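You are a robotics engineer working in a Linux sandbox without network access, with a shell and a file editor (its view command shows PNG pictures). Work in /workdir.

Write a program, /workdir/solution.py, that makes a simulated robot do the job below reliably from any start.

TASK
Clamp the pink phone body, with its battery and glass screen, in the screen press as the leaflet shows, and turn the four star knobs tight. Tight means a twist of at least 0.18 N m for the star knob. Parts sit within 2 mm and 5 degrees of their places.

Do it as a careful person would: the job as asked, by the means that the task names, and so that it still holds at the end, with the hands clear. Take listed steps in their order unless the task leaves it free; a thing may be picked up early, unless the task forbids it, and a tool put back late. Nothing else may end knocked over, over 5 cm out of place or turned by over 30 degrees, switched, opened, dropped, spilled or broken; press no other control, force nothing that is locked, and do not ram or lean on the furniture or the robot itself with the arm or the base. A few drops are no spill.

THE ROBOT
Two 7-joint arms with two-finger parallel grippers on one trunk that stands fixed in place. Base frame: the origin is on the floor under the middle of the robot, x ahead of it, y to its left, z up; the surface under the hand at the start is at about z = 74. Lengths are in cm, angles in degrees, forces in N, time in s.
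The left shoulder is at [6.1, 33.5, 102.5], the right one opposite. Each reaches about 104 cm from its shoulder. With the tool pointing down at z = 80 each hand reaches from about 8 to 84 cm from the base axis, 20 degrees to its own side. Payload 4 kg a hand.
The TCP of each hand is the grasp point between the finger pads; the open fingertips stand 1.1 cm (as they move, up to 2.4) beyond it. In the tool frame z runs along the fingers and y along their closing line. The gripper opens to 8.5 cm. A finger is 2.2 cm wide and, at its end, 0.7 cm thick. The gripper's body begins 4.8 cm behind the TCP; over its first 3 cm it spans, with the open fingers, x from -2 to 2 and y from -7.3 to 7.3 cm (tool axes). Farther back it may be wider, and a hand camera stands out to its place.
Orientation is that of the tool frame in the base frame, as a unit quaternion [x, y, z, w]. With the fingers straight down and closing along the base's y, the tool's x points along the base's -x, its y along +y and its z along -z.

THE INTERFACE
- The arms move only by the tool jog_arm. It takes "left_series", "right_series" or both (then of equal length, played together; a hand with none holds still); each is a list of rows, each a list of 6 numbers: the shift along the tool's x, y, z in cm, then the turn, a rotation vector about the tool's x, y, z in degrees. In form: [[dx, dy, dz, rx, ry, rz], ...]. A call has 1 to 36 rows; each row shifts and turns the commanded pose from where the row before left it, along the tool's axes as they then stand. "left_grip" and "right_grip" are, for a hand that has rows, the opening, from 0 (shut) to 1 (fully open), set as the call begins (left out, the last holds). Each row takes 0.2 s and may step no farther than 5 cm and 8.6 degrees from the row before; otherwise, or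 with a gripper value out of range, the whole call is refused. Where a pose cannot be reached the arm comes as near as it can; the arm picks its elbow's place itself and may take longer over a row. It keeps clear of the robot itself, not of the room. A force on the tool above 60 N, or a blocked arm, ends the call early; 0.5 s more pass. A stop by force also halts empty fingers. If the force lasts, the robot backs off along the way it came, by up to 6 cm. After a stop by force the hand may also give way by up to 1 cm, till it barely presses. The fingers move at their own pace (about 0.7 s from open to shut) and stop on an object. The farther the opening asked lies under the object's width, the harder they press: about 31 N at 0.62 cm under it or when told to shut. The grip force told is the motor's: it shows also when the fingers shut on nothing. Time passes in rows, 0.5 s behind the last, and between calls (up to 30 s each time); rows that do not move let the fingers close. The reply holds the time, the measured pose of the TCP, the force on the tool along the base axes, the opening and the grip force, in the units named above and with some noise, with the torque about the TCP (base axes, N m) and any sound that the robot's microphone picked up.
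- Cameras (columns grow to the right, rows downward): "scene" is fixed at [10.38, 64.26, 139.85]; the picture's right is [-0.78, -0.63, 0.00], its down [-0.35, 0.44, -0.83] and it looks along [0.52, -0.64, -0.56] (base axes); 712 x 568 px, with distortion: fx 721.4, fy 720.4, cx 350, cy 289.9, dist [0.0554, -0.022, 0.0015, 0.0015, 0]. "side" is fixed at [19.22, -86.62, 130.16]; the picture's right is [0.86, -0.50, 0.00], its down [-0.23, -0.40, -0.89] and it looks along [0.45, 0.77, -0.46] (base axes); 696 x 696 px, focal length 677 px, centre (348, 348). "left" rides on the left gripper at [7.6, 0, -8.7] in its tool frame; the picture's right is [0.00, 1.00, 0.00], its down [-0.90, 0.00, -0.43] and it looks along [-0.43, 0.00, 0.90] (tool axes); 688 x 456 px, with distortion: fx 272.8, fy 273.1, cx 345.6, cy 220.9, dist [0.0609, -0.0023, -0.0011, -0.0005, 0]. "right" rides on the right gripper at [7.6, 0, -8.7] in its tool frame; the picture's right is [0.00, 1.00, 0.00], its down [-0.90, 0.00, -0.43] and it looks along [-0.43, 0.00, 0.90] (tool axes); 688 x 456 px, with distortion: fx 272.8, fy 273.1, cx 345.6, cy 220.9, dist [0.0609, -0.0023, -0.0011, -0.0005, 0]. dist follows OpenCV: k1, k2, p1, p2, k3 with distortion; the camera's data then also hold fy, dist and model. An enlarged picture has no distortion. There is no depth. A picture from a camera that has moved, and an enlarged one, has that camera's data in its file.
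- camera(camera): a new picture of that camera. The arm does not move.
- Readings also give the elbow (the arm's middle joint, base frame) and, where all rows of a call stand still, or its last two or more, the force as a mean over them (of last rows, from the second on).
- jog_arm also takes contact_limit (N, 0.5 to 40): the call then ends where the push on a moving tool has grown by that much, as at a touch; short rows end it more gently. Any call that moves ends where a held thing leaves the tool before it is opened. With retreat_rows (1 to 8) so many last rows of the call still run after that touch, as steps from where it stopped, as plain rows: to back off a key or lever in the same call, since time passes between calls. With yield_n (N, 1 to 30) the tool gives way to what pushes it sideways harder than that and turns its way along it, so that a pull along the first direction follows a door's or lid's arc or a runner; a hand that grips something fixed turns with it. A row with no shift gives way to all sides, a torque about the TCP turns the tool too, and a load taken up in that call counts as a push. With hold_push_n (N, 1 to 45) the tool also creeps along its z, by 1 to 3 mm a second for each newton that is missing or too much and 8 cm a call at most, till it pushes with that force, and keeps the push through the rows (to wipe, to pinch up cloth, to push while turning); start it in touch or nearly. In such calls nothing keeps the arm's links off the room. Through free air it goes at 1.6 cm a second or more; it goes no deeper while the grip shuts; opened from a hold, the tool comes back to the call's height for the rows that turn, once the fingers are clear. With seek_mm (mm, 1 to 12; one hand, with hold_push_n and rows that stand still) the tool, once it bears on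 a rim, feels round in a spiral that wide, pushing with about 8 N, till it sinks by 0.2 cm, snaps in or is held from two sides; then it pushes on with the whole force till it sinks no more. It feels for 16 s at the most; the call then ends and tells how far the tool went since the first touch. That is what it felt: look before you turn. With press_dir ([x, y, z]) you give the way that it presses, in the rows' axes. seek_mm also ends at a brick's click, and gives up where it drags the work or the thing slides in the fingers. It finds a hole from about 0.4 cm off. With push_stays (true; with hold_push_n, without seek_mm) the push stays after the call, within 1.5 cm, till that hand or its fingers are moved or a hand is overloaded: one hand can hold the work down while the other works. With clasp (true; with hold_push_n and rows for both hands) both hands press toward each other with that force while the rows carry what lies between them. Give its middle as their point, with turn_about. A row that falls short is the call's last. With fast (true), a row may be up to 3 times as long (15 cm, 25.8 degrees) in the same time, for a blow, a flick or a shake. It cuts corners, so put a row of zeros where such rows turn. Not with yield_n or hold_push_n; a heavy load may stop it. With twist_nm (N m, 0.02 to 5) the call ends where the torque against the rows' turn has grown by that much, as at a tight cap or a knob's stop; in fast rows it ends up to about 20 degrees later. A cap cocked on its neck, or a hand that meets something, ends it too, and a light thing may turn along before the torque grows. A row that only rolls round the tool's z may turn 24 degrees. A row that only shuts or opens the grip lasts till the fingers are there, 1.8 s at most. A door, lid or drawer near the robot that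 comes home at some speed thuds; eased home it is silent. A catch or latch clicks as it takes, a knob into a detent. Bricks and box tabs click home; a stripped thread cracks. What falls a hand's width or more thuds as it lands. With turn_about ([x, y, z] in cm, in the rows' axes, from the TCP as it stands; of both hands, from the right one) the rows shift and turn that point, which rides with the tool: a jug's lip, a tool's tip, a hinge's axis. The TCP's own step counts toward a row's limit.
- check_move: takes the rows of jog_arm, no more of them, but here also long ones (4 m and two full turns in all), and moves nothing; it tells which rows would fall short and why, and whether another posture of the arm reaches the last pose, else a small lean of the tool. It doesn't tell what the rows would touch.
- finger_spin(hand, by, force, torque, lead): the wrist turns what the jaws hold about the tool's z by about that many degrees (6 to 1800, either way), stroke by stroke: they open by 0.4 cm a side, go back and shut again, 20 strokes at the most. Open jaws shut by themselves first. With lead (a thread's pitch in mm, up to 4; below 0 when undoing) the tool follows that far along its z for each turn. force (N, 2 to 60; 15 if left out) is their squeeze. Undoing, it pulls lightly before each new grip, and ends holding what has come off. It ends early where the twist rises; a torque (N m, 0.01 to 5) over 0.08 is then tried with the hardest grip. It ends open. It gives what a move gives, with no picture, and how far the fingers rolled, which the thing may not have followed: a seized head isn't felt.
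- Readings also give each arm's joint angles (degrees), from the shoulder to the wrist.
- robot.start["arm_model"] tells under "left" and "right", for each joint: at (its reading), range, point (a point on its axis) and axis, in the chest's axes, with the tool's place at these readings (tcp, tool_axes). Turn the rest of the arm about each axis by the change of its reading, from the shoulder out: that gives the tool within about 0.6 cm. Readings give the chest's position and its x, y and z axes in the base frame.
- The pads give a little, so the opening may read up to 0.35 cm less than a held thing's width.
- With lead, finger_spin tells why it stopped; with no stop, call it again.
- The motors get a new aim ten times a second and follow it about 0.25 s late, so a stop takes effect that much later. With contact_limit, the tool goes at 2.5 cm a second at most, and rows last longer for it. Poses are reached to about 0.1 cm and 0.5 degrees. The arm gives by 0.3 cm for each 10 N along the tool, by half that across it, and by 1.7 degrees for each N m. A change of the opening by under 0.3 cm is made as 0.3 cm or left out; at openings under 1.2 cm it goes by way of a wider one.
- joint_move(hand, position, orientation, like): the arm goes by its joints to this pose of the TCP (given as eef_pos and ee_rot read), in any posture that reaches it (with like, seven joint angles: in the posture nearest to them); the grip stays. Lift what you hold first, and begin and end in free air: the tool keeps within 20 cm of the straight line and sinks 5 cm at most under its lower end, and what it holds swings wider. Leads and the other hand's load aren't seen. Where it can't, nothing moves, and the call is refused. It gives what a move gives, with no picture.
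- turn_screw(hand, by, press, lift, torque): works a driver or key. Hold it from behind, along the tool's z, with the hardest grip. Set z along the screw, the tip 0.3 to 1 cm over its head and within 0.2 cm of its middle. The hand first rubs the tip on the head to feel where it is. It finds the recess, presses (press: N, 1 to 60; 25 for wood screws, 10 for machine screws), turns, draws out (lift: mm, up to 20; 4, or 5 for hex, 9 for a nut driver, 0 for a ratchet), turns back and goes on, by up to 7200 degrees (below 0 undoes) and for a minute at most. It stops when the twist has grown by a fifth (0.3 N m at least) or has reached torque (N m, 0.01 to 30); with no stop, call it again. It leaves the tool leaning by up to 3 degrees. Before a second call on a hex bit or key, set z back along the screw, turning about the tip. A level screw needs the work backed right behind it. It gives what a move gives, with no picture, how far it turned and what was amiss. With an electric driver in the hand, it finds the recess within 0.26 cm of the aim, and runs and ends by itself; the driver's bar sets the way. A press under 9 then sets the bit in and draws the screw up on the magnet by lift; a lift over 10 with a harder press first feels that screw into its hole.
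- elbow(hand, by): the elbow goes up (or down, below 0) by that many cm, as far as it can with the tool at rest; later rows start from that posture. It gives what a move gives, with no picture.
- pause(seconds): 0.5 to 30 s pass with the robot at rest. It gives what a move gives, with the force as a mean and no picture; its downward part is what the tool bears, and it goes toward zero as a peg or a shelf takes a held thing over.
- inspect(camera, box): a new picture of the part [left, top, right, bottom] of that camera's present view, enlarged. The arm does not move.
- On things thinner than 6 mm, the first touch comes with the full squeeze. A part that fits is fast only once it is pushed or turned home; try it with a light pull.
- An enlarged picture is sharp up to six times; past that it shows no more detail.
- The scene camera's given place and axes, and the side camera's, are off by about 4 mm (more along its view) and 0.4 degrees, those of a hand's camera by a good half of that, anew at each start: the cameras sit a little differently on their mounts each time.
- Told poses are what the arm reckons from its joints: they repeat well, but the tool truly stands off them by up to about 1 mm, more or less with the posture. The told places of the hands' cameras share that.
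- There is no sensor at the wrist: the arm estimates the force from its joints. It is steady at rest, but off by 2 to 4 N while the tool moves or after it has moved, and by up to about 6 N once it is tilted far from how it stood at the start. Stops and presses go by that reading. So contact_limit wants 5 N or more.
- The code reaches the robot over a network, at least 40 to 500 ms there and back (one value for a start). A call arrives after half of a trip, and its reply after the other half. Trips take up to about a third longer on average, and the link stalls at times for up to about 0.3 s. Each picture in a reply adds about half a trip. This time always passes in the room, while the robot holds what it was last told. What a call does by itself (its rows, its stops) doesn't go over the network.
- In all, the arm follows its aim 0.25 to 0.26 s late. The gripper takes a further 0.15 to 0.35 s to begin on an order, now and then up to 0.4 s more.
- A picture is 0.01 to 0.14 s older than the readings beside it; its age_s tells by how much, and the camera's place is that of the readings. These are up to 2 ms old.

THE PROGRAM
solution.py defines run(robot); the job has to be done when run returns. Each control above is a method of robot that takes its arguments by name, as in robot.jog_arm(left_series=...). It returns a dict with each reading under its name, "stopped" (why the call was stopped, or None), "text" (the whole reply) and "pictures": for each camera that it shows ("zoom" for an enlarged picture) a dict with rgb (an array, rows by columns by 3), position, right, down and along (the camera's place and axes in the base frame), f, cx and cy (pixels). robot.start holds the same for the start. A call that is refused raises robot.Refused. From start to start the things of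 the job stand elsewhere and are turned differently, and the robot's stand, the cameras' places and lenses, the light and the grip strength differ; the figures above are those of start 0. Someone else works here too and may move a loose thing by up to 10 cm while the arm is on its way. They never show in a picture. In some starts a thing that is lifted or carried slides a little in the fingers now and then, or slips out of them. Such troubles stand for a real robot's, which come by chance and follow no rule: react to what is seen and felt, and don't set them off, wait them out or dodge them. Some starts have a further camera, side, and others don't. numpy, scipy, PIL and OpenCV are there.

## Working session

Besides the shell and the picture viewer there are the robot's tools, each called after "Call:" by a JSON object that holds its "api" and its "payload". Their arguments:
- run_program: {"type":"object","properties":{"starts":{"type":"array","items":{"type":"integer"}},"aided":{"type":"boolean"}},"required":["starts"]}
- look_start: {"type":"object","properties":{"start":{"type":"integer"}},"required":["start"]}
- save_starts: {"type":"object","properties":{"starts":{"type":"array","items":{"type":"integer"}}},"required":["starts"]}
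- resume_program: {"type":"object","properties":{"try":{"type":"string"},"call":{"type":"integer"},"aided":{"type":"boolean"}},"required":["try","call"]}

Start 0 reads:
clock: 0.0
left_eef_pos: [44.48, 11.64, 107.06]
left_ee_rot: [0.001, 1.0, 0.0, 0.0]
left_contact_force: [0.0, 0.0, 0.0]
left_ft_torque: [0.0, 0.0, 0.0]
left_gripper_width: 8.51
left_finger_force: 0.2
left_joint angles: [10.8, 20.0, -26.5, 79.7, 8.9, 82.3, 143.0]
left_elbow: [19.99, 31.01, 142.1]
right_eef_pos: [45.79, -29.39, 105.36]
right_ee_rot: [0.001, 1.0, 0.0, 0.0]
right_contact_force: [0.0, 0.0, 0.0]
right_ft_torque: [0.0, 0.0, 0.0]
right_gripper_width: 8.51
right_finger_force: 0.0
right_joint angles: [-44.0, 35.6, -84.9, 88.9, 35.5, 87.9, 138.7]
right_elbow: [22.48, -50.51, 136.99]
chest position: [-0.01, -0.0, 102.49]
chest axes: [[1.0, -0.0002, 0.0], [0.0002, 1.0, 0.0], [0.0, 0.0, 1.0]]
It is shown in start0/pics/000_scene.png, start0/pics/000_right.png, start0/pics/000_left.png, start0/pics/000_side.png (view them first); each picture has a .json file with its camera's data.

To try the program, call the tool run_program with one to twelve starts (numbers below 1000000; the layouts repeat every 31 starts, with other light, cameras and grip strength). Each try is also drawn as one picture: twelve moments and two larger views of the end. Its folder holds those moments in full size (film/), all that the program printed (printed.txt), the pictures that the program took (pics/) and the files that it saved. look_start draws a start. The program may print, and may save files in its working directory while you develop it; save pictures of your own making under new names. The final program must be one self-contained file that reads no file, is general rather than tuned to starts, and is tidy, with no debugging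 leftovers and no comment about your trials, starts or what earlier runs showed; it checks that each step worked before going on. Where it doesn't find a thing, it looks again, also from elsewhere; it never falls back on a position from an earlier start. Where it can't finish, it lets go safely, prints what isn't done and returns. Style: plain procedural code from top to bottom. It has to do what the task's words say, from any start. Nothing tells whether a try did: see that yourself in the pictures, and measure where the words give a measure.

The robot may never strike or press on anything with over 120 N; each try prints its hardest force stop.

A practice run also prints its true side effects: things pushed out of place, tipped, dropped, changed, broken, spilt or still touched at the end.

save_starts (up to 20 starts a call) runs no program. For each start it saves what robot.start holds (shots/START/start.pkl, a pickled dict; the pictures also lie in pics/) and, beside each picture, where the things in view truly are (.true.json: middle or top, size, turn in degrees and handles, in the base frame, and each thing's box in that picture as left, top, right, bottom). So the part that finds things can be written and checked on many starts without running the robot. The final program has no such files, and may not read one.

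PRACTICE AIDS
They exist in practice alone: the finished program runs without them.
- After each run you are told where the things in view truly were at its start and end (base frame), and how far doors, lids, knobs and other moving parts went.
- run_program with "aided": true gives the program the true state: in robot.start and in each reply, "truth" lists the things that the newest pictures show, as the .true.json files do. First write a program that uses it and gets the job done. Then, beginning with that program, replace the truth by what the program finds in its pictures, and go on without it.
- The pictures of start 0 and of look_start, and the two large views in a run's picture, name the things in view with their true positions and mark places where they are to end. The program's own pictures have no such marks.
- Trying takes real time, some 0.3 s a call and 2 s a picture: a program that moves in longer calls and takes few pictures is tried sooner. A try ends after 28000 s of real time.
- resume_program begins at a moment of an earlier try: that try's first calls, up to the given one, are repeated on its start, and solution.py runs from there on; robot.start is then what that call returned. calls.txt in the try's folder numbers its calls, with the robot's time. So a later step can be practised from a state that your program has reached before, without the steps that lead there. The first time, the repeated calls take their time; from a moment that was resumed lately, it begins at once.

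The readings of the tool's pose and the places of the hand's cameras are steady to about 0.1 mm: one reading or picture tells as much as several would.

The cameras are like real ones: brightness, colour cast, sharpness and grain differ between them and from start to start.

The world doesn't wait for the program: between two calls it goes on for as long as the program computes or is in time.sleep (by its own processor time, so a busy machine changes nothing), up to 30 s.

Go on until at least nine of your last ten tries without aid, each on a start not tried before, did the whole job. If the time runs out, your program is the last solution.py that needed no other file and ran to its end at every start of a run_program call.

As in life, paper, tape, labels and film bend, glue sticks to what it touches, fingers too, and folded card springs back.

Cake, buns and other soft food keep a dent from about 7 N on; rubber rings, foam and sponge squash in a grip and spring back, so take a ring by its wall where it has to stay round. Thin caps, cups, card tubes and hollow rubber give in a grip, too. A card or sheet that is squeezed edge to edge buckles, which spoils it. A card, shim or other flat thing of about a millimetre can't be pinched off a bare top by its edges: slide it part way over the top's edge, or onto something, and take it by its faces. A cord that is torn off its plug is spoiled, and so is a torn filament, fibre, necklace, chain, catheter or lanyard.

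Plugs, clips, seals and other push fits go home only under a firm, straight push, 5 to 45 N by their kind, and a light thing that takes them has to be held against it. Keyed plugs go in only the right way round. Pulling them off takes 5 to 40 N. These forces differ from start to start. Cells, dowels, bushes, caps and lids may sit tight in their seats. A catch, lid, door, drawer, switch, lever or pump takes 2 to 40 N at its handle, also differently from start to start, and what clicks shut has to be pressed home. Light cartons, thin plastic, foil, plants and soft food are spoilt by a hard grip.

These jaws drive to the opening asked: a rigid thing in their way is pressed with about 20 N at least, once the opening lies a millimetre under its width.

```bash
cd /workdir; ls -R . | head -50; cat start0/pics/*.json; nproc; free -g
```

```text
.:
pics
start0

./pics:

./start0:
pics

./start0/pics:
000_left.json
000_left.png
000_right.json
000_right.png
000_scene.json
000_scene.png
000_side.json
000_side.png
{"position": [36.93, 11.52, 115.72], "right": [-0.0002, 1.0, -0.0011], "down": [0.9027, 0.0007, 0.4302], "along": [0.4302, -0.0009, -0.9027], "f": 272.8, "cx": 345.6, "cy": 220.9, "fy": 273.1, "dist": [0.0609, -0.0023, -0.0011, -0.0005, 0], "model": "radial", "age_s": 0.089}{"position": [38.28, -29.39, 114.04], "right": [0.0013, 1.0, -0.0008], "down": [0.9025, -0.0008, 0.4309], "along": [0.4309, -0.0012, -0.9025], "f": 272.8, "cx": 345.6, "cy": 220.9, "fy": 273.1, "dist": [0.0609, -0.0023, -0.0011, -0.0005, 0], "model": "radial", "age_s": 0.086}{"position": [10.38, 64.26, 139.85], "right": [-0.7766, -0.63, 0.0], "down": [-0.3542, 0.4366, -0.827], "along": [0.521, -0.6422, -0.5622], "f": 721.4, "cx": 350.0, "cy": 289.9, "fy": 720.4, "dist": [0.0554, -0.022, 0.0015, 0.0015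, 0], "model": "radial", "age_s": 0.102}{"position": [19.22, -86.62, 130.16], "right": [0.8643, -0.5029, 0.0], "down": [-0.232, -0.3986, -0.8873], "along": [0.4462, 0.7669, -0.4612], "f": 676.8, "cx": 348.0, "cy": 348.0, "age_s": 0.109}2
               total        used        free      shared  buff/cache   available
Mem:               3           0           3           0           0           3
Swap:              0           0           0
```

View /workdir/start0/pics/000_scene.png

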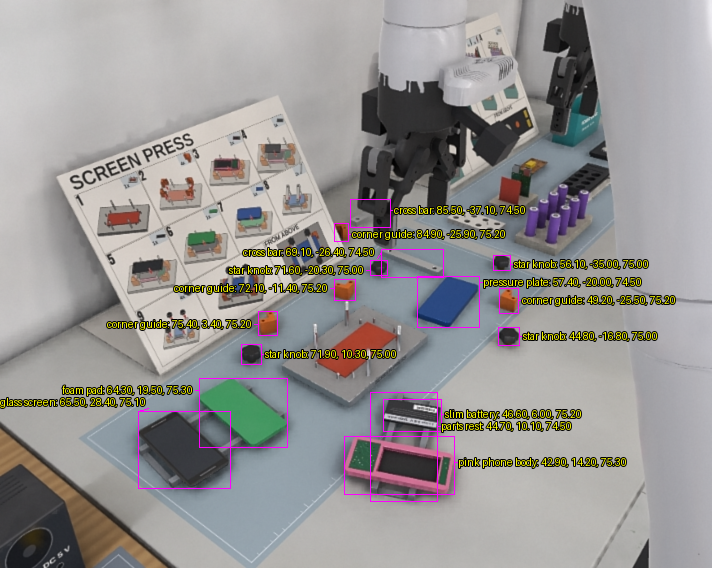

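View /workdir/start0/pics/000_right.png

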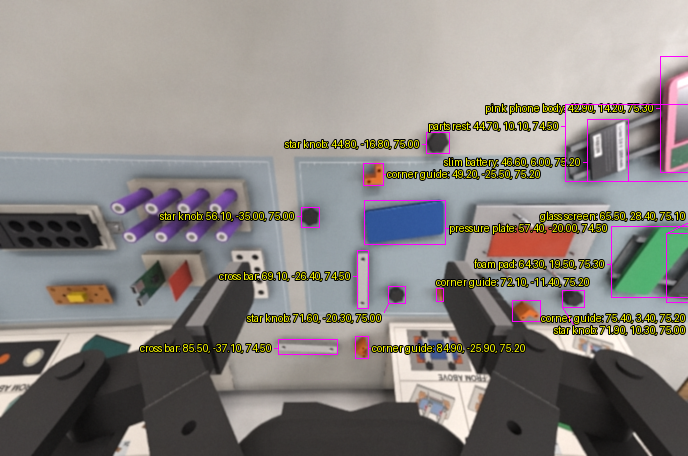

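View /workdir/start0/pics/000_left.png

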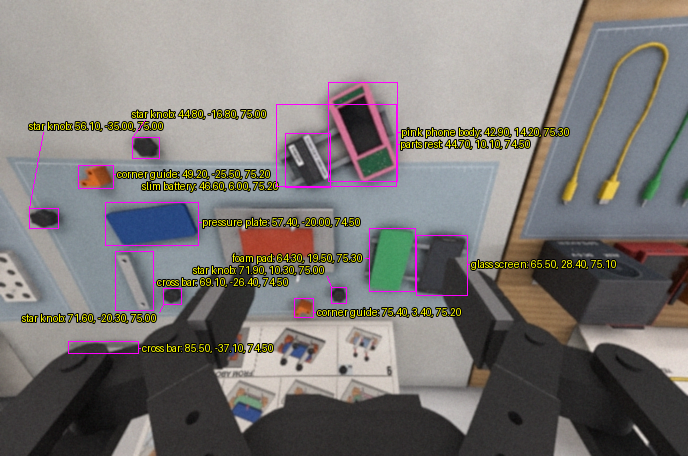

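View /workdir/start0/pics/000_side.png

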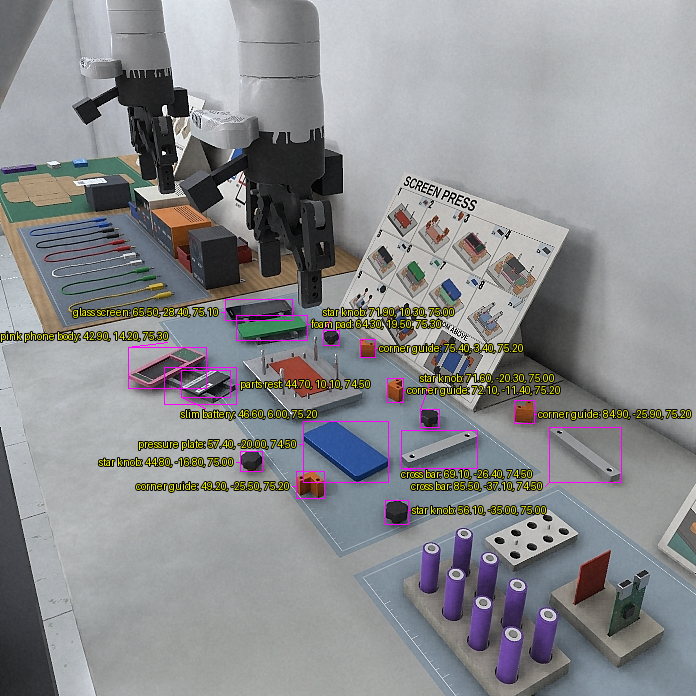

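Call:
{"api": "save_starts", "payload": {"starts": [0,1,2,3,4,5,6,7,8,9,10,11,12,13,14,15]}}

```text
shots/0: start.pkl, pics/000_scene.true.json, pics/000_right.true.json, pics/000_left.true.json, pics/000_side.true.json
shots/1: start.pkl, pics/000_scene.true.json, pics/000_right.true.json, pics/000_left.true.json, pics/000_side.true.json
shots/2: start.pkl, pics/000_scene.true.json, pics/000_right.true.json, pics/000_left.true.json, pics/000_side.true.json
shots/3: start.pkl, pics/000_scene.true.json, pics/000_right.true.json, pics/000_left.true.json, pics/000_side.true.json
shots/4: start.pkl, pics/000_scene.true.json, pics/000_right.true.json, pics/000_left.true.json, pics/000_side.true.json
shots/5: start.pkl, pics/000_scene.true.json, pics/000_right.true.json, pics/000_left.true.json, pics/000_side.true.json
shots/6: start.pkl, pics/000_scene.true.json, pics/000_right.true.json, pics/000_left.true.json, pics/000_side.true.json
shots/7: start.pkl, pics/000_scene.true.json, pics/000_right.true.json, pics/000_left.true.json, pics/000_side.true.json
shots/8: start.pkl, pics/000_scene.true.json, pics/000_right.true.json, pics/000_left.true.json, pics/000_side.true.json
shots/9: start.pkl, pics/000_scene.true.json, pics/000_right.true.json, pics/000_left.true.json, pics/000_side.true.json
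shots/10: start.pkl, pics/000_scene.true.json, pics/000_right.true.json, pics/000_left.true.json, pics/000_side.true.json
shots/11: start.pkl, pics/000_scene.true.json, pics/000_right.true.json, pics/000_left.true.json, pics/000_side.true.json
shots/12: start.pkl, pics/000_scene.true.json, pics/000_right.true.json, pics/000_left.true.json, pics/000_side.true.json
shots/13: start.pkl, pics/000_scene.true.json, pics/000_right.true.json, pics/000_left.true.json, pics/000_side.true.json
shots/14: start.pkl, pics/000_scene.true.json, pics/000_right.true.json, pics/000_left.true.json, pics/000_side.true.json
shots/15: start.pkl, pics/000_scene.true.json, pics/000_right.true.json, pics/000_left.true.json, pics/000_side.true.json
```

```bash
cd /workdir; ls -R shots/0 shots/1; cat shots/0/pics/*scene.true.json; python -c "
import pickle
d=pickle.load(open('shots/0/start.pkl','rb'))
for k,v in d.items():
    if k!='pictures': print(k,v)
print({k:list(v.keys()) for k,v in d['pictures'].items()})
"; python -V; pip list 2>/dev/null
```

```text
shots/0:
pics
start.pkl

shots/0/pics:
000_left.json
000_left.png
000_left.true.json
000_right.json
000_right.png
000_right.true.json
000_scene.json
000_scene.png
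000_scene.true.json
000_side.json
000_side.png
000_side.true.json

shots/1:
pics
start.pkl

shots/1/pics:
000_left.json
000_left.png
000_left.true.json
000_right.json
000_right.png
000_right.true.json
000_scene.json
000_scene.png
000_scene.true.json
000_side.json
000_side.png
000_side.true.json
{"time_s": 0.0, "things": [{"name": "corner guide", "centre": [84.9, -25.9, 75.2], "size": [2.6, 2.6, 2.4], "yaw": -129.0, "tilt": 0, "foot_top_z": [74.0, 76.4], "box": [334, 223, 348, 241]}, {"name": "corner guide", "centre": [75.4, 3.4, 75.2], "size": [2.6, 2.6, 2.4], "yaw": 148.0, "tilt": 0, "foot_top_z": [74.0, 76.4], "box": [258, 311, 277, 335]}, {"name": "corner guide", "centre": [72.1, -11.4, 75.2], "size": [2.6, 2.6, 2.4], "yaw": 104.0, "tilt": 0, "foot_top_z": [74.0, 76.4], "box": [334, 279, 355, 300]}, {"name": "corner guide", "centre": [49.2, -25.5, 75.2], "size": [2.6, 2.6, 2.4], "yaw": 4.0, "tilt": 0, "foot_top_z": [74.0, 76.4], "box": [499, 288, 518, 313]}, {"name": "pink phone body", "centre": [42.9, 14.2, 75.3], "size": [12.4, 5.8, 0.7], "yaw": 25.0, "tilt": 0, "foot_top_z": [75.0, 75.7], "box": [344, 436, 454, 494]}, {"name": "slim battery", "centre": [46.6, 6.0, 75.2], "size": [7.0, 4.0, 0.4], "yaw": 25.0, "tilt": 0, "foot_top_z": [75.0, 75.4], "box": [383, 399, 441, 431]}, {"name": "glass screen", "centre": [65.5, 28.4, 75.1], "size": [12.4, 5.8, 0.3], "yaw": -8.0, "tilt": 0, "foot_top_z": [75.0, 75.3], "box": [138, 411, 230, 488]}, {"name": "foam pad", "centre": [64.3, 19.5, 75.3], "size": [12.3, 5.7, 0.6], "yaw": -8.0, "tilt": 0, "foot_top_z": [75.0, 75.6], "box": [199, 378, 287, 447]}, {"name": "pressure plate", "centre": [57.4, -20.0, 74.5], "size": [12.4, 5.8, 1.0], "yaw": -81.0, "tilt": 0, "foot_top_z": [74.0, 75.0], "box": [417, 276, 479, 327]}, {"name":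 "cross bar", "centre": [69.1, -26.4, 74.5], "size": [1.8, 12.0, 1.0], "yaw": -89.0, "tilt": 0, "foot_top_z": [74.0, 75.0], "box": [381, 249, 443, 277]}, {"name": "cross bar", "centre": [85.5, -37.1, 74.5], "size": [1.8, 12.0, 1.0], "yaw": -4.0, "tilt": 0, "foot_top_z": [74.0, 75.0], "box": [350, 199, 390, 227]}, {"name": "star knob", "centre": [71.9, 10.3, 75.0], "size": [2.8, 2.8, 2.0], "yaw": 109.0, "tilt": 0, "foot_top_z": [74.0, 76.0], "box": [241, 344, 261, 364]}, {"name": "star knob", "centre": [56.1, -35.0, 75.0], "size": [2.8, 2.8, 2.0], "yaw": 80.0, "tilt": 0, "foot_top_z": [74.0, 76.0], "box": [493, 255, 510, 270]}, {"name": "star knob", "centre": [44.8, -16.8, 75.0], "size": [2.8, 2.8, 2.0], "yaw": 60.0, "tilt": 0, "foot_top_z": [74.0, 76.0], "box": [498, 327, 519, 345]}, {"name": "star knob", "centre": [71.6, -20.3, 75.0], "size": [2.8, 2.8, 2.0], "yaw": 20.0, "tilt": 0, "foot_top_z": [74.0, 76.0], "box": [370, 260, 387, 275]}, {"name": "parts rest", "centre": [44.7, 10.1, 74.5], "size": [17.0, 5.2, 1.0], "yaw": -65.0, "tilt": 0, "foot_top_z": [74.0, 75.0], "box": [370, 392, 437, 501]}]}stopped None
text clock: 0.0
left_eef_pos: [44.48, 11.64, 107.06]
left_ee_rot: [0.001, 1.0, 0.0, 0.0]
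left_contact_force: [0.0, 0.0, 0.0]
left_ft_torque: [0.0, 0.0, 0.0]
left_gripper_width: 8.51
left_finger_force: 0.2
left_joint angles: [10.8, 20.0, -26.5, 79.7, 8.9, 82.3, 143.0]
left_elbow: [19.99, 31.01, 142.1]
right_eef_pos: [45.79, -29.39, 105.36]
right_ee_rot: [0.001, 1.0, 0.0, 0.0]
right_contact_force: [0.0, 0.0, 0.0]
right_ft_torque: [0.0, 0.0, 0.0]
right_gripper_width: 8.51
right_finger_force: 0.0
right_joint angles: [-44.0, 35.6, -84.9, 88.9, 35.5, 87.9, 138.7]
right_elbow: [22.48, -50.51, 136.99]
chest position: [-0.01, -0.0, 102.49]
chest axes: [[1.0, -0.0002, 0.0], [0.0002, 1.0, 0.0], [0.0, 0.0, 1.0]]
clock 0.0
left_eef_pos [44.48, 11.64, 107.06]
left_ee_rot [0.001, 1.0, 0.0, 0.0]
left_contact_force [0.0, 0.0, 0.0]
left_ft_torque [0.0, 0.0, 0.0]
left_gripper_width 8.51
left_finger_force 0.2
left_joint angles [10.8, 20.0, -26.5, 79.7, 8.9, 82.3, 143.0]
left_elbow [19.99, 31.01, 142.1]
right_eef_pos [45.79, -29.39, 105.36]
right_ee_rot [0.001, 1.0, 0.0, 0.0]
right_contact_force [0.0, 0.0, 0.0]
right_ft_torque [0.0, 0.0, 0.0]
right_gripper_width 8.51
right_finger_force 0.0
right_joint angles [-44.0, 35.6, -84.9, 88.9, 35.5, 87.9, 138.7]
right_elbow [22.48, -50.51, 136.99]
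chest position [-0.01, -0.0, 102.49]
chest axes [[1.0, -0.0002, 0.0], [0.0002, 1.0, 0.0], [0.0, 0.0, 1.0]]
arm_model {'left': {'at': [10.76, 20.02, -26.48, 79.73, 8.86, 82.29, 143.01], 'range': [[-175.0, 175.0], [-126.0, 126.0], [-175.0, 175.0], [2.0, 145.0], [-175.0, 175.0], [-117.0, 117.0], [-175.0, 175.0]], 'point': [[6.0, 33.0, -12.84], [6.1, 33.53, 0.0], [13.3, 32.81, 19.77], [20.0, 30.95, 39.63], [36.12, 18.0, 36.94], [44.49, 11.67, 35.52], [44.48, 11.65, 18.77]], 'axis': [[0.0, 0.0, -1.0], [0.1866, 0.9824, 0.0], [0.3363, -0.0639, 0.9396], [0.5786, 0.8012, -0.1526], [0.7911, -0.5968, -0.134], [0.6022, 0.7983, 0.0], [0.0002, -0.0001, -1.0]], 'slides': [False, False, False, False, False, False, False], 'tcp': [44.49, 11.65, 4.57], 'tool_axes': [[-1.0, 0.0008, -0.0002], [0.0008, 1.0, -0.0001], [0.0002, -0.0001, -1.0]]}, 'right': {'at': [-44.05, 35.64, -84.9, 88.86, 35.52, 87.92, 138.74], 'range': [[-175.0, 175.0], [-126.0, 126.0], [-175.0, 175.0], [2.0, 145.0], [-175.0, 175.0], [-117.0, 117.0], [-175.0, 175.0]], 'point': [[6.0, -33.0, -12.84], [5.63, -33.39, 0.0], [13.99, -42.37, 17.1], [22.47, -50.49, 34.57], [37.83, -36.39, 34.2], [45.79, -29.41, 33.82], [45.79, -29.39, 17.07]], 'axis': [[0.0, 0.0, 1.0], [0.6953, 0.7187, 0.0], [-0.4188, 0.4051, -0.8127], [-0.5201, 0.6267, 0.5803], [-0.7526, -0.6575, 0.0355], [-0.6579, 0.7531, -0.0003], [-0.0008, -0.0002, 1.0]], 'slides': [False, False, False, False, False, False, False], 'tcp': [45.8, -29.39, 2.87], 'tool_axes': [[-1.0, 0.0021, -0.0007], [0.0021, 1.0, 0.0002], [0.0008, 0.0002, -1.0]]}}
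{'scene': ['position', 'right', 'down', 'along', 'f', 'cx', 'cy', 'fy', 'dist', 'model', 'age_s', 'rgb'], 'right': ['position', 'right', 'down', 'along', 'f', 'cx', 'cy', 'fy', 'dist', 'model', 'age_s', 'rgb'], 'left': ['position', 'right', 'down', 'along', 'f', 'cx', 'cy', 'fy', 'dist', 'model', 'age_s', 'rgb'], 'side': ['position', 'right', 'down', 'along', 'f', 'cx', 'cy', 'age_s', 'rgb']}
Python 3.13.15
```

Call:
{"api": "save_starts", "payload": {"starts": [16,17,18,19,20,21]}}

```text
shots/16: start.pkl, pics/000_scene.true.json, pics/000_right.true.json, pics/000_left.true.json, pics/000_side.true.json
shots/17: start.pkl, pics/000_scene.true.json, pics/000_right.true.json, pics/000_left.true.json, pics/000_side.true.json
shots/18: start.pkl, pics/000_scene.true.json, pics/000_right.true.json, pics/000_left.true.json, pics/000_side.true.json
shots/19: start.pkl, pics/000_scene.true.json, pics/000_right.true.json, pics/000_left.true.json, pics/000_side.true.json
shots/20: start.pkl, pics/000_scene.true.json, pics/000_right.true.json, pics/000_left.true.json, pics/000_side.true.json
shots/21: start.pkl, pics/000_scene.true.json, pics/000_right.true.json, pics/000_left.true.json, pics/000_side.true.json
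```

```bash
cd /workdir; python -c "
import numpy,scipy,cv2,PIL;print(numpy.__version__,scipy.__version__,cv2.__version__)
import pkgutil;print([m.name for m in pkgutil.iter_modules() if 'site-packages' in str(m.module_finder)])"; which gcc g++ cc
mkdir -p dev view; cat > dev/mont.py <<'E'
import sys,cv2,numpy as np
def mont(files,out,cols,scale=1.0):
    ims=[cv2.imread(f) if isinstance(f,str) else f for f in files]
    ims=[cv2.resize(i,None,fx=scale,fy=scale,interpolation=cv2.INTER_AREA if scale<1 else cv2.INTER_CUBIC) for i in ims]
    h=max(i.shape[0] for i in ims);w=max(i.shape[1] for i in ims)
    rows=(len(ims)+cols-1)//cols
    o=np.zeros((rows*h,cols*w,3),np.uint8)
    for k,i in enumerate(ims):
        o[k//cols*h:k//cols*h+i.shape[0],k%cols*w:k%cols*w+i.shape[1]]=i
    cv2.imwrite(out,o)
if __name__=='__main__':
    mont(sys.argv[4:],sys.argv[1],int(sys.argv[2]),float(sys.argv[3]))
E
python dev/mont.py view/a.png 3 0.9 shots/{1,2,3,4,5,6,7,8,9}/pics/000_scene.png
python dev/mont.py view/b.png 3 0.9 shots/{10,11,12,13,14,15,16,17,18}/pics/000_scene.png
python - <<'E'
import json,glob,pickle
for s in range(22):
    d=pickle.load(open(f'shots/{s}/start.pkl','rb'))
    T={}
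    for f in glob.glob(f'shots/{s}/pics/*.true.json'):
        for t in json.load(open(f))['things']:
            T[(t['name'],tuple(t['centre']))]=t
    print(s,d['left_eef_pos'],d['right_eef_pos'],d['chest position'],list(d['pictures']))
    if s<4:
      for k in sorted(T): 
        t=T[k];t.pop('box');print('   ',t)
    else: print('   ',sorted(set((t['name'],tuple(t['size']),t['foot_top_z'][0]) for t in T.values())))
E
```

```text
2.3.5 1.16.1 4.12.0
['OpenGL', 'PIL', 'absl', 'etils', 'fsspec', 'glfw', 'importlib_resources', 'mujoco', 'numpy', 'scipy', 'typing_extensions', 'zipp']
0 [44.48, 11.64, 107.06] [45.79, -29.39, 105.36] [-0.01, -0.0, 102.49] ['scene', 'right', 'left', 'side']
    {'name': 'corner guide', 'centre': [49.2, -25.5, 75.2], 'size': [2.6, 2.6, 2.4], 'yaw': 4.0, 'tilt': 0, 'foot_top_z': [74.0, 76.4]}which: no gcc in (/usr/local/sbin:/usr/local/bin:/usr/sbin:/usr/bin:/sbin:/bin)
which: no g++ in (/usr/local/sbin:/usr/local/bin:/usr/sbin:/usr/bin:/sbin:/bin)
which: no cc in (/usr/local/sbin:/usr/local/bin:/usr/sbin:/usr/bin:/sbin:/bin)
Traceback (most recent call last):
  File "<stdin>", line 11, in <module>
KeyError: 'box'
```

```bash
cd /workdir; python - <<'E'
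import json,glob,pickle
for s in range(22):
    d=pickle.load(open(f'shots/{s}/start.pkl','rb'))
    T={}
    for f in glob.glob(f'shots/{s}/pics/*.true.json'):
        for t in json.load(open(f))['things']:
            T[(t['name'],tuple(t['centre']))]=t
    print(s,d['left_eef_pos'],d['right_eef_pos'],d['chest position'],list(d['pictures']),len(T), d['pictures']['left']['rgb'].shape,d['pictures']['left']['f'])
    if s<3:
      for k in sorted(T): 
        t=T[k];t.pop('box',0);print('   ',t)
    else: print('   ',sorted(set((t['name'][:12],tuple(t['size']),t['foot_top_z'][0]) for t in T.values())))
E
```

```text
0 [44.48, 11.64, 107.06] [45.79, -29.39, 105.36] [-0.01, -0.0, 102.49] ['scene', 'right', 'left', 'side'] 16 (456, 688, 3) 272.8
    {'name': 'corner guide', 'centre': [49.2, -25.5, 75.2], 'size': [2.6, 2.6, 2.4], 'yaw': 4.0, 'tilt': 0, 'foot_top_z': [74.0, 76.4]}
    {'name': 'corner guide', 'centre': [72.1, -11.4, 75.2], 'size': [2.6, 2.6, 2.4], 'yaw': 104.0, 'tilt': 0, 'foot_top_z': [74.0, 76.4]}
    {'name': 'corner guide', 'centre': [75.4, 3.4, 75.2], 'size': [2.6, 2.6, 2.4], 'yaw': 148.0, 'tilt': 0, 'foot_top_z': [74.0, 76.4]}
    {'name': 'corner guide', 'centre': [84.9, -25.9, 75.2], 'size': [2.6, 2.6, 2.4], 'yaw': -129.0, 'tilt': 0, 'foot_top_z': [74.0, 76.4]}
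    {'name': 'cross bar', 'centre': [69.1, -26.4, 74.5], 'size': [1.8, 12.0, 1.0], 'yaw': -89.0, 'tilt': 0, 'foot_top_z': [74.0, 75.0]}
    {'name': 'cross bar', 'centre': [85.5, -37.1, 74.5], 'size': [1.8, 12.0, 1.0], 'yaw': -4.0, 'tilt': 0, 'foot_top_z': [74.0, 75.0]}
    {'name': 'foam pad', 'centre': [64.3, 19.5, 75.3], 'size': [12.3, 5.7, 0.6], 'yaw': -8.0, 'tilt': 0, 'foot_top_z': [75.0, 75.6]}
    {'name': 'glass screen', 'centre': [65.5, 28.4, 75.1], 'size': [12.4, 5.8, 0.3], 'yaw': -8.0, 'tilt': 0, 'foot_top_z': [75.0, 75.3]}
    {'name': 'parts rest', 'centre': [44.7, 10.1, 74.5], 'size': [17.0, 5.2, 1.0], 'yaw': -65.0, 'tilt': 0, 'foot_top_z': [74.0, 75.0]}
    {'name': 'pink phone body', 'centre': [42.9, 14.2, 75.3], 'size': [12.4, 5.8, 0.7], 'yaw': 25.0, 'tilt': 0, 'foot_top_z': [75.0, 75.7]}
    {'name': 'pressure plate', 'centre': [57.4, -20.0, 74.5], 'size': [12.4, 5.8, 1.0], 'yaw': -81.0, 'tilt': 0, 'foot_top_z': [74.0, 75.0]}
    {'name': 'slim battery', 'centre': [46.6, 6.0, 75.2], 'size': [7.0, 4.0, 0.4], 'yaw': 25.0, 'tilt': 0, 'foot_top_z': [75.0, 75.4]}
    {'name': 'star knob', 'centre': [44.8, -16.8, 75.0], 'size': [2.8, 2.8, 2.0], 'yaw': 60.0, 'tilt': 0, 'foot_top_z': [74.0, 76.0]}
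    {'name': 'star knob', 'centre': [56.1, -35.0, 75.0], 'size': [2.8, 2.8, 2.0], 'yaw': 80.0, 'tilt': 0, 'foot_top_z': [74.0, 76.0]}
    {'name': 'star knob', 'centre': [71.6, -20.3, 75.0], 'size': [2.8, 2.8, 2.0], 'yaw': 20.0, 'tilt': 0, 'foot_top_z': [74.0, 76.0]}
    {'name': 'star knob', 'centre': [71.9, 10.3, 75.0], 'size': [2.8, 2.8, 2.0], 'yaw': 109.0, 'tilt': 0, 'foot_top_z': [74.0, 76.0]}
1 [45.03, 9.33, 103.53] [45.64, -29.53, 106.04] [-0.01, -0.01, 102.47] ['scene', 'right', 'left', 'side'] 16 (456, 688, 3) 272.8
    {'name': 'corner guide', 'centre': [45.3, -12.1, 75.2], 'size': [2.6, 2.6, 2.4], 'yaw': -110.0, 'tilt': 0, 'foot_top_z': [74.0, 76.4]}
    {'name': 'corner guide', 'centre': [53.7, -10.8, 75.2], 'size': [2.6, 2.6, 2.4], 'yaw': 179.0, 'tilt': 0, 'foot_top_z': [74.0, 76.4]}
    {'name': 'corner guide', 'centre': [55.6, -16.6, 75.2], 'size': [2.6, 2.6, 2.4], 'yaw': -104.0, 'tilt': 0, 'foot_top_z': [74.0, 76.4]}
    {'name': 'corner guide', 'centre': [70.1, -28.5, 75.2], 'size': [2.6, 2.6, 2.4], 'yaw': -87.0, 'tilt': 0, 'foot_top_z': [74.0, 76.4]}
    {'name': 'cross bar', 'centre': [60.2, -24.6, 74.5], 'size': [1.8, 12.0, 1.0], 'yaw': 44.0, 'tilt': 0, 'foot_top_z': [74.0, 75.0]}
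    {'name': 'cross bar', 'centre': [75.5, -20.4, 74.5], 'size': [1.8, 12.0, 1.0], 'yaw': -100.0, 'tilt': 0, 'foot_top_z': [74.0, 75.0]}
    {'name': 'foam pad', 'centre': [74.1, 14.5, 75.3], 'size': [12.3, 5.7, 0.6], 'yaw': 19.0, 'tilt': 0, 'foot_top_z': [75.0, 75.6]}
    {'name': 'glass screen', 'centre': [71.1, 23.0, 75.1], 'size': [12.4, 5.8, 0.3], 'yaw': 19.0, 'tilt': 0, 'foot_top_z': [75.0, 75.3]}
    {'name': 'parts rest', 'centre': [50.9, 17.8, 74.5], 'size': [17.0, 5.2, 1.0], 'yaw': -89.0, 'tilt': 0, 'foot_top_z': [74.0, 75.0]}
    {'name': 'pink phone body', 'centre': [50.8, 22.3, 75.3], 'size': [12.4, 5.8, 0.7], 'yaw': 1.0, 'tilt': 0, 'foot_top_z': [75.0, 75.7]}
    {'name': 'pressure plate', 'centre': [46.4, -39.2, 74.5], 'size': [12.4, 5.8, 1.0], 'yaw': 137.0, 'tilt': 0, 'foot_top_z': [74.0, 75.0]}
    {'name': 'slim battery', 'centre': [51.0, 13.3, 75.2], 'size': [7.0, 4.0, 0.4], 'yaw': 1.0, 'tilt': 0, 'foot_top_z': [75.0, 75.4]}
    {'name': 'star knob', 'centre': [51.9, -0.2, 75.0], 'size': [2.8, 2.8, 2.0], 'yaw': -50.0, 'tilt': 0, 'foot_top_z': [74.0, 76.0]}
    {'name': 'star knob', 'centre': [68.0, -39.8, 75.0], 'size': [2.8, 2.8, 2.0], 'yaw': 141.0, 'tilt': 0, 'foot_top_z': [74.0, 76.0]}
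    {'name': 'star knob', 'centre': [83.2, -26.3, 75.0], 'size': [2.8, 2.8, 2.0], 'yaw': -123.0, 'tilt': 0, 'foot_top_z': [74.0, 76.0]}
    {'name': 'star knob', 'centre': [93.6, -32.6, 75.0], 'size': [2.8, 2.8, 2.0], 'yaw': -26.0, 'tilt': 0, 'foot_top_z': [74.0, 76.0]}
2 [53.76, 33.16, 100.08] [53.19, -11.09, 102.59] [-0.0, 0.0, 102.47] ['scene', 'right', 'left', 'side'] 16 (456, 688, 3) 272.8
    {'name': 'corner guide', 'centre': [45.1, 15.2, 75.2], 'size': [2.6, 2.6, 2.4], 'yaw': -165.0, 'tilt': 0, 'foot_top_z': [74.0, 76.4]}
    {'name': 'corner guide', 'centre': [51.0, -9.8, 75.2], 'size': [2.6, 2.6, 2.4], 'yaw': -170.0, 'tilt': 0, 'foot_top_z': [74.0, 76.4]}
    {'name': 'corner guide', 'centre': [53.7, 17.0, 75.2], 'size': [2.6, 2.6, 2.4], 'yaw': -45.0, 'tilt': 0, 'foot_top_z': [74.0, 76.4]}
    {'name': 'corner guide', 'centre': [75.6, 18.4, 75.2], 'size': [2.6, 2.6, 2.4], 'yaw': 59.0, 'tilt': 0, 'foot_top_z': [74.0, 76.4]}
    {'name': 'cross bar', 'centre': [62.0, -6.2, 74.5], 'size': [1.8, 12.0, 1.0], 'yaw': -92.0, 'tilt': 0, 'foot_top_z': [74.0, 75.0]}
    {'name': 'cross bar', 'centre': [94.3, -19.0, 74.5], 'size': [1.8, 12.0, 1.0], 'yaw': 49.0, 'tilt': 0, 'foot_top_z': [74.0, 75.0]}
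    {'name': 'foam pad', 'centre': [69.0, 26.1, 75.3], 'size': [12.3, 5.7, 0.6], 'yaw': -1.0, 'tilt': 0, 'foot_top_z': [75.0, 75.6]}
    {'name': 'glass screen', 'centre': [69.1, 35.1, 75.1], 'size': [12.4, 5.8, 0.3], 'yaw': -1.0, 'tilt': 0, 'foot_top_z': [75.0, 75.3]}
    {'name': 'parts rest', 'centre': [53.8, 33.5, 74.5], 'size': [17.0, 5.2, 1.0], 'yaw': -54.0, 'tilt': 0, 'foot_top_z': [74.0, 75.0]}
    {'name': 'pink phone body', 'centre': [51.1, 37.1, 75.3], 'size': [12.4, 5.8, 0.7], 'yaw': 36.0, 'tilt': 0, 'foot_top_z': [75.0, 75.7]}
    {'name': 'pressure plate', 'centre': [57.6, -23.0, 74.5], 'size': [12.4, 5.8, 1.0], 'yaw': 52.0, 'tilt': 0, 'foot_top_z': [74.0, 75.0]}
    {'name': 'slim battery', 'centre': [56.4, 29.8, 75.2], 'size': [7.0, 4.0, 0.4], 'yaw': 36.0, 'tilt': 0, 'foot_top_z': [75.0, 75.4]}
    {'name': 'star knob', 'centre': [44.9, -4.0, 75.0], 'size': [2.8, 2.8, 2.0], 'yaw': -175.0, 'tilt': 0, 'foot_top_z': [74.0, 76.0]}
    {'name': 'star knob', 'centre': [67.6, -20.6, 75.0], 'size': [2.8, 2.8, 2.0], 'yaw': -123.0, 'tilt': 0, 'foot_top_z': [74.0, 76.0]}
    {'name': 'star knob', 'centre': [77.4, -1.0, 75.0], 'size': [2.8, 2.8, 2.0], 'yaw': 52.0, 'tilt': 0, 'foot_top_z': [74.0, 76.0]}
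    {'name': 'star knob', 'centre': [83.6, -32.4, 75.0], 'size': [2.8, 2.8, 2.0], 'yaw': -151.0, 'tilt': 0, 'foot_top_z': [74.0, 76.0]}
3 [50.82, 19.2, 101.82] [54.23, -33.75, 99.37] [-0.01, -0.01, 102.49] ['scene', 'right', 'left', 'side'] 16 (456, 688, 3) 272.8
    [('corner guide', (2.6, 2.6, 2.4), 74.0), ('cross bar', (1.8, 12.0, 1.0), 74.0), ('foam pad', (12.3, 5.7, 0.6), 75.0), ('glass screen', (12.4, 5.8, 0.3), 75.0), ('pink phone b', (12.4, 5.8, 0.7), 75.0), ('pressure pla', (12.4, 5.8, 1.0), 74.0), ('purple cell', (1.8, 1.8, 6.5), 74.4), ('slim battery', (7.0, 4.0, 0.4), 75.0), ('star knob', (2.8, 2.8, 2.0), 74.0)]
4 [54.47, 31.1, 98.73] [49.86, -21.61, 103.45] [0.02, -0.01, 102.48] ['scene', 'right', 'left', 'side'] 16 (456, 688, 3) 272.8
    [('corner guide', (2.6, 2.6, 2.4), 74.0), ('cross bar', (1.8, 12.0, 1.0), 74.0), ('foam pad', (12.3, 5.7, 0.6), 75.0), ('glass screen', (12.4, 5.8, 0.3), 75.0), ('parts rest', (17.0, 5.2, 1.0), 74.0), ('pink phone b', (12.4, 5.8, 0.7), 75.0), ('pressure pla', (12.4, 5.8, 1.0), 74.0), ('slim battery', (7.0, 4.0, 0.4), 75.0), ('star knob', (2.8, 2.8, 2.0), 74.0)]
5 [41.86, 19.07, 108.76] [52.39, -14.47, 103.58] [0.0, -0.0, 102.47] ['scene', 'right', 'left', 'side'] 16 (456, 688, 3) 272.8
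    [('corner guide', (2.6, 2.6, 2.4), 74.0), ('cross bar', (1.8, 12.0, 1.0), 74.0), ('foam pad', (12.3, 5.7, 0.6), 75.0), ('glass screen', (12.4, 5.8, 0.3), 75.0), ('pink phone b', (12.4, 5.8, 0.7), 75.0), ('pressure pla', (12.4, 5.8, 1.0), 74.0), ('purple cell', (1.8, 1.8, 6.5), 74.4), ('slim battery', (7.0, 4.0, 0.4), 75.0), ('star knob', (2.8, 2.8, 2.0), 74.0)]
6 [51.85, 35.98, 104.7] [45.72, -4.88, 101.65] [0.01, -0.01, 102.47] ['scene', 'right', 'left', 'side'] 16 (456, 688, 3) 272.8
    [('corner guide', (2.6, 2.6, 2.4), 74.0), ('cross bar', (1.8, 12.0, 1.0), 74.0), ('foam pad', (12.3, 5.7, 0.6), 75.0), ('glass screen', (12.4, 5.8, 0.3), 75.0), ('parts rest', (17.0, 5.2, 1.0), 74.0), ('pink phone b', (12.4, 5.8, 0.7), 75.0), ('pressure pla', (12.4, 5.8, 1.0), 74.0), ('slim battery', (7.0, 4.0, 0.4), 75.0), ('star knob', (2.8, 2.8, 2.0), 74.0)]
7 [47.03, 27.25, 101.2] [52.25, -14.68, 101.02] [-0.01, -0.01, 102.47] ['scene', 'right', 'left', 'side'] 16 (456, 688, 3) 272.8
    [('corner guide', (2.6, 2.6, 2.4), 74.0), ('cross bar', (1.8, 12.0, 1.0), 74.0), ('foam pad', (12.3, 5.7, 0.6), 75.0), ('glass screen', (12.4, 5.8, 0.3), 75.0), ('parts rest', (17.0, 5.2, 1.0), 74.0), ('pink phone b', (12.4, 5.8, 0.7), 75.0), ('pressure pla', (12.4, 5.8, 1.0), 74.0), ('slim battery', (7.0, 4.0, 0.4), 75.0), ('star knob', (2.8, 2.8, 2.0), 74.0)]
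8 [53.13, 11.57, 98.91] [47.08, -27.13, 104.46] [-0.01, 0.01, 102.49] ['scene', 'right', 'left', 'side'] 16 (456, 688, 3) 272.8
    [('corner guide', (2.6, 2.6, 2.4), 74.0), ('cross bar', (1.8, 12.0, 1.0), 74.0), ('foam pad', (12.3, 5.7, 0.6), 75.0), ('glass screen', (12.4, 5.8, 0.3), 75.0), ('parts rest', (17.0, 5.2, 1.0), 74.0), ('pink phone b', (12.4, 5.8, 0.7), 75.0), ('pressure pla', (12.4, 5.8, 1.0), 74.0), ('slim battery', (7.0, 4.0, 0.4), 75.0), ('star knob', (2.8, 2.8, 2.0), 74.0)]
9 [47.18, 26.98, 105.96] [44.93, -9.79, 107.84] [0.0, -0.01, 102.48] ['scene', 'right', 'left', 'side'] 16 (456, 688, 3) 272.8
    [('corner guide', (2.6, 2.6, 2.4), 74.0), ('cross bar', (1.8, 12.0, 1.0), 74.0), ('foam pad', (12.3, 5.7, 0.6), 75.0), ('glass screen', (12.4, 5.8, 0.3), 75.0), ('parts rest', (17.0, 5.2, 1.0), 74.0), ('pink phone b', (12.4, 5.8, 0.7), 75.0), ('pressure pla', (12.4, 5.8, 1.0), 74.0), ('slim battery', (7.0, 4.0, 0.4), 75.0), ('star knob', (2.8, 2.8, 2.0), 74.0)]
10 [44.23, 12.78, 108.01] [45.96, -29.0, 107.06] [-0.0, -0.0, 102.47] ['scene', 'right', 'left', 'side'] 16 (456, 688, 3) 272.8
    [('corner guide', (2.6, 2.6, 2.4), 74.0), ('cross bar', (1.8, 12.0, 1.0), 74.0), ('foam pad', (12.3, 5.7, 0.6), 75.0), ('glass screen', (12.4, 5.8, 0.3), 75.0), ('parts rest', (17.0, 5.2, 1.0), 74.0), ('pink phone b', (12.4, 5.8, 0.7), 75.0), ('pressure pla', (12.4, 5.8, 1.0), 74.0), ('slim battery', (7.0, 4.0, 0.4), 75.0), ('star knob', (2.8, 2.8, 2.0), 74.0)]
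11 [51.52, 26.31, 99.1] [45.36, -7.38, 108.02] [-0.02, -0.0, 102.48] ['scene', 'right', 'left', 'side'] 16 (456, 688, 3) 272.8
    [('corner guide', (2.6, 2.6, 2.4), 74.0), ('cross bar', (1.8, 12.0, 1.0), 74.0), ('foam pad', (12.3, 5.7, 0.6), 75.0), ('glass screen', (12.4, 5.8, 0.3), 75.0), ('parts rest', (17.0, 5.2, 1.0), 74.0), ('pink phone b', (12.4, 5.8, 0.7), 75.0), ('pressure pla', (12.4, 5.8, 1.0), 74.0), ('slim battery', (7.0, 4.0, 0.4), 75.0), ('star knob', (2.8, 2.8, 2.0), 74.0)]
12 [44.56, 11.42, 105.6] [49.39, -30.41, 101.44] [0.02, 0.0, 102.48] ['scene', 'right', 'left', 'side'] 16 (456, 688, 3) 272.8
    [('corner guide', (2.6, 2.6, 2.4), 74.0), ('cross bar', (1.8, 12.0, 1.0), 74.0), ('foam pad', (12.3, 5.7, 0.6), 75.0), ('glass screen', (12.4, 5.8, 0.3), 75.0), ('pink phone b', (12.4, 5.8, 0.7), 75.0), ('pressure pla', (12.4, 5.8, 1.0), 74.0), ('purple cell', (1.8, 1.8, 6.5), 74.4), ('slim battery', (7.0, 4.0, 0.4), 75.0), ('star knob', (2.8, 2.8, 2.0), 74.0)]
13 [41.89, 19.0, 106.98] [42.11, -18.55, 107.45] [0.02, -0.0, 102.48] ['scene', 'right', 'left', 'side'] 16 (456, 688, 3) 272.8
    [('corner guide', (2.6, 2.6, 2.4), 74.0), ('cross bar', (1.8, 12.0, 1.0), 74.0), ('foam pad', (12.3, 5.7, 0.6), 75.0), ('glass screen', (12.4, 5.8, 0.3), 75.0), ('parts rest', (17.0, 5.2, 1.0), 74.0), ('pink phone b', (12.4, 5.8, 0.7), 75.0), ('pressure pla', (12.4, 5.8, 1.0), 74.0), ('slim battery', (7.0, 4.0, 0.4), 75.0), ('star knob', (2.8, 2.8, 2.0), 74.0)]
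14 [52.06, 15.61, 99.3] [49.88, -21.59, 100.24] [0.01, 0.0, 102.48] ['scene', 'right', 'left', 'side'] 16 (456, 688, 3) 272.8
    [('corner guide', (2.6, 2.6, 2.4), 74.0), ('cross bar', (1.8, 12.0, 1.0), 74.0), ('foam pad', (12.3, 5.7, 0.6), 75.0), ('glass screen', (12.4, 5.8, 0.3), 75.0), ('pink phone b', (12.4, 5.8, 0.7), 75.0), ('press base', (19.0, 12.4, 5.9), 74.0), ('pressure pla', (12.4, 5.8, 1.0), 74.0), ('slim battery', (7.0, 4.0, 0.4), 75.0), ('star knob', (2.8, 2.8, 2.0), 74.0)]
15 [47.6, 26.21, 101.8] [45.02, -9.49, 105.74] [-0.0, 0.0, 102.48] ['scene', 'right', 'left', 'side'] 16 (456, 688, 3) 272.8
    [('corner guide', (2.6, 2.6, 2.4), 74.0), ('cross bar', (1.8, 12.0, 1.0), 74.0), ('foam pad', (12.3, 5.7, 0.6), 75.0), ('glass screen', (12.4, 5.8, 0.3), 75.0), ('parts rest', (17.0, 5.2, 1.0), 74.0), ('pink phone b', (12.4, 5.8, 0.7), 75.0), ('pressure pla', (12.4, 5.8, 1.0), 74.0), ('slim battery', (7.0, 4.0, 0.4), 75.0), ('star knob', (2.8, 2.8, 2.0), 74.0)]
16 [50.17, 20.71, 103.08] [50.21, -20.67, 101.37] [-0.02, 0.0, 102.5] ['scene', 'right', 'left', 'side'] 16 (456, 688, 3) 272.8
    [('corner guide', (2.6, 2.6, 2.4), 74.0), ('cross bar', (1.8, 12.0, 1.0), 74.0), ('foam pad', (12.3, 5.7, 0.6), 75.0), ('glass screen', (12.4, 5.8, 0.3), 75.0), ('parts rest', (17.0, 5.2, 1.0), 74.0), ('pink phone b', (12.4, 5.8, 0.7), 75.0), ('pressure pla', (12.4, 5.8, 1.0), 74.0), ('slim battery', (7.0, 4.0, 0.4), 75.0), ('star knob', (2.8, 2.8, 2.0), 74.0)]
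17 [51.5, 17.31, 99.67] [46.4, -28.27, 107.98] [-0.02, -0.01, 102.48] ['scene', 'right', 'left', 'side'] 16 (456, 688, 3) 272.8
    [('corner guide', (2.6, 2.6, 2.4), 74.0), ('cross bar', (1.8, 12.0, 1.0), 74.0), ('foam pad', (12.3, 5.7, 0.6), 75.0), ('glass screen', (12.4, 5.8, 0.3), 75.0), ('parts rest', (17.0, 5.2, 1.0), 74.0), ('pink phone b', (12.4, 5.8, 0.7), 75.0), ('pressure pla', (12.4, 5.8, 1.0), 74.0), ('slim battery', (7.0, 4.0, 0.4), 75.0), ('star knob', (2.8, 2.8, 2.0), 74.0)]
18 [45.51, 6.78, 108.77] [46.91, -41.59, 101.89] [0.01, 0.0, 102.47] ['scene', 'right', 'left', 'side'] 16 (456, 688, 3) 272.8
    [('corner guide', (2.6, 2.6, 2.4), 74.0), ('cross bar', (1.8, 12.0, 1.0), 74.0), ('foam pad', (12.3, 5.7, 0.6), 75.0), ('glass screen', (12.4, 5.8, 0.3), 75.0), ('pink phone b', (12.4, 5.8, 0.7), 75.0), ('pressure pla', (12.4, 5.8, 1.0), 74.0), ('purple cell', (1.8, 1.8, 6.5), 74.4), ('slim battery', (7.0, 4.0, 0.4), 75.0), ('star knob', (2.8, 2.8, 2.0), 74.0)]
19 [37.56, 2.27, 100.77] [45.16, -30.3, 105.77] [-0.01, 0.02, 102.47] ['scene', 'right', 'left', 'side'] 16 (456, 688, 3) 272.8
    [('corner guide', (2.6, 2.6, 2.4), 74.0), ('cross bar', (1.8, 12.0, 1.0), 74.0), ('foam pad', (12.3, 5.7, 0.6), 75.0), ('glass screen', (12.4, 5.8, 0.3), 75.0), ('parts rest', (17.0, 5.2, 1.0), 74.0), ('pink phone b', (12.4, 5.8, 0.7), 75.0), ('pressure pla', (12.4, 5.8, 1.0), 74.0), ('slim battery', (7.0, 4.0, 0.4), 75.0), ('star knob', (2.8, 2.8, 2.0), 74.0)]
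20 [49.94, 21.46, 104.78] [43.34, -15.36, 108.25] [0.02, 0.01, 102.49] ['scene', 'right', 'left', 'side'] 16 (456, 688, 3) 272.8
    [('corner guide', (2.6, 2.6, 2.4), 74.0), ('cross bar', (1.8, 12.0, 1.0), 74.0), ('foam pad', (12.3, 5.7, 0.6), 75.0), ('glass screen', (12.4, 5.8, 0.3), 75.0), ('pink phone b', (12.4, 5.8, 0.7), 75.0), ('press base', (19.0, 12.4, 5.9), 74.0), ('pressure pla', (12.4, 5.8, 1.0), 74.0), ('slim battery', (7.0, 4.0, 0.4), 75.0), ('star knob', (2.8, 2.8, 2.0), 74.0)]
21 [51.04, 18.69, 100.58] [49.9, -21.63, 104.95] [-0.01, 0.0, 102.48] ['scene', 'right', 'left', 'side'] 16 (456, 688, 3) 272.8
    [('corner guide', (2.6, 2.6, 2.4), 74.0), ('cross bar', (1.8, 12.0, 1.0), 74.0), ('foam pad', (12.3, 5.7, 0.6), 75.0), ('glass screen', (12.4, 5.8, 0.3), 75.0), ('parts rest', (17.0, 5.2, 1.0), 74.0), ('pink phone b', (12.4, 5.8, 0.7), 75.0), ('pressure pla', (12.4, 5.8, 1.0), 74.0), ('slim battery', (7.0, 4.0, 0.4), 75.0), ('star knob', (2.8, 2.8, 2.0), 74.0)]
```

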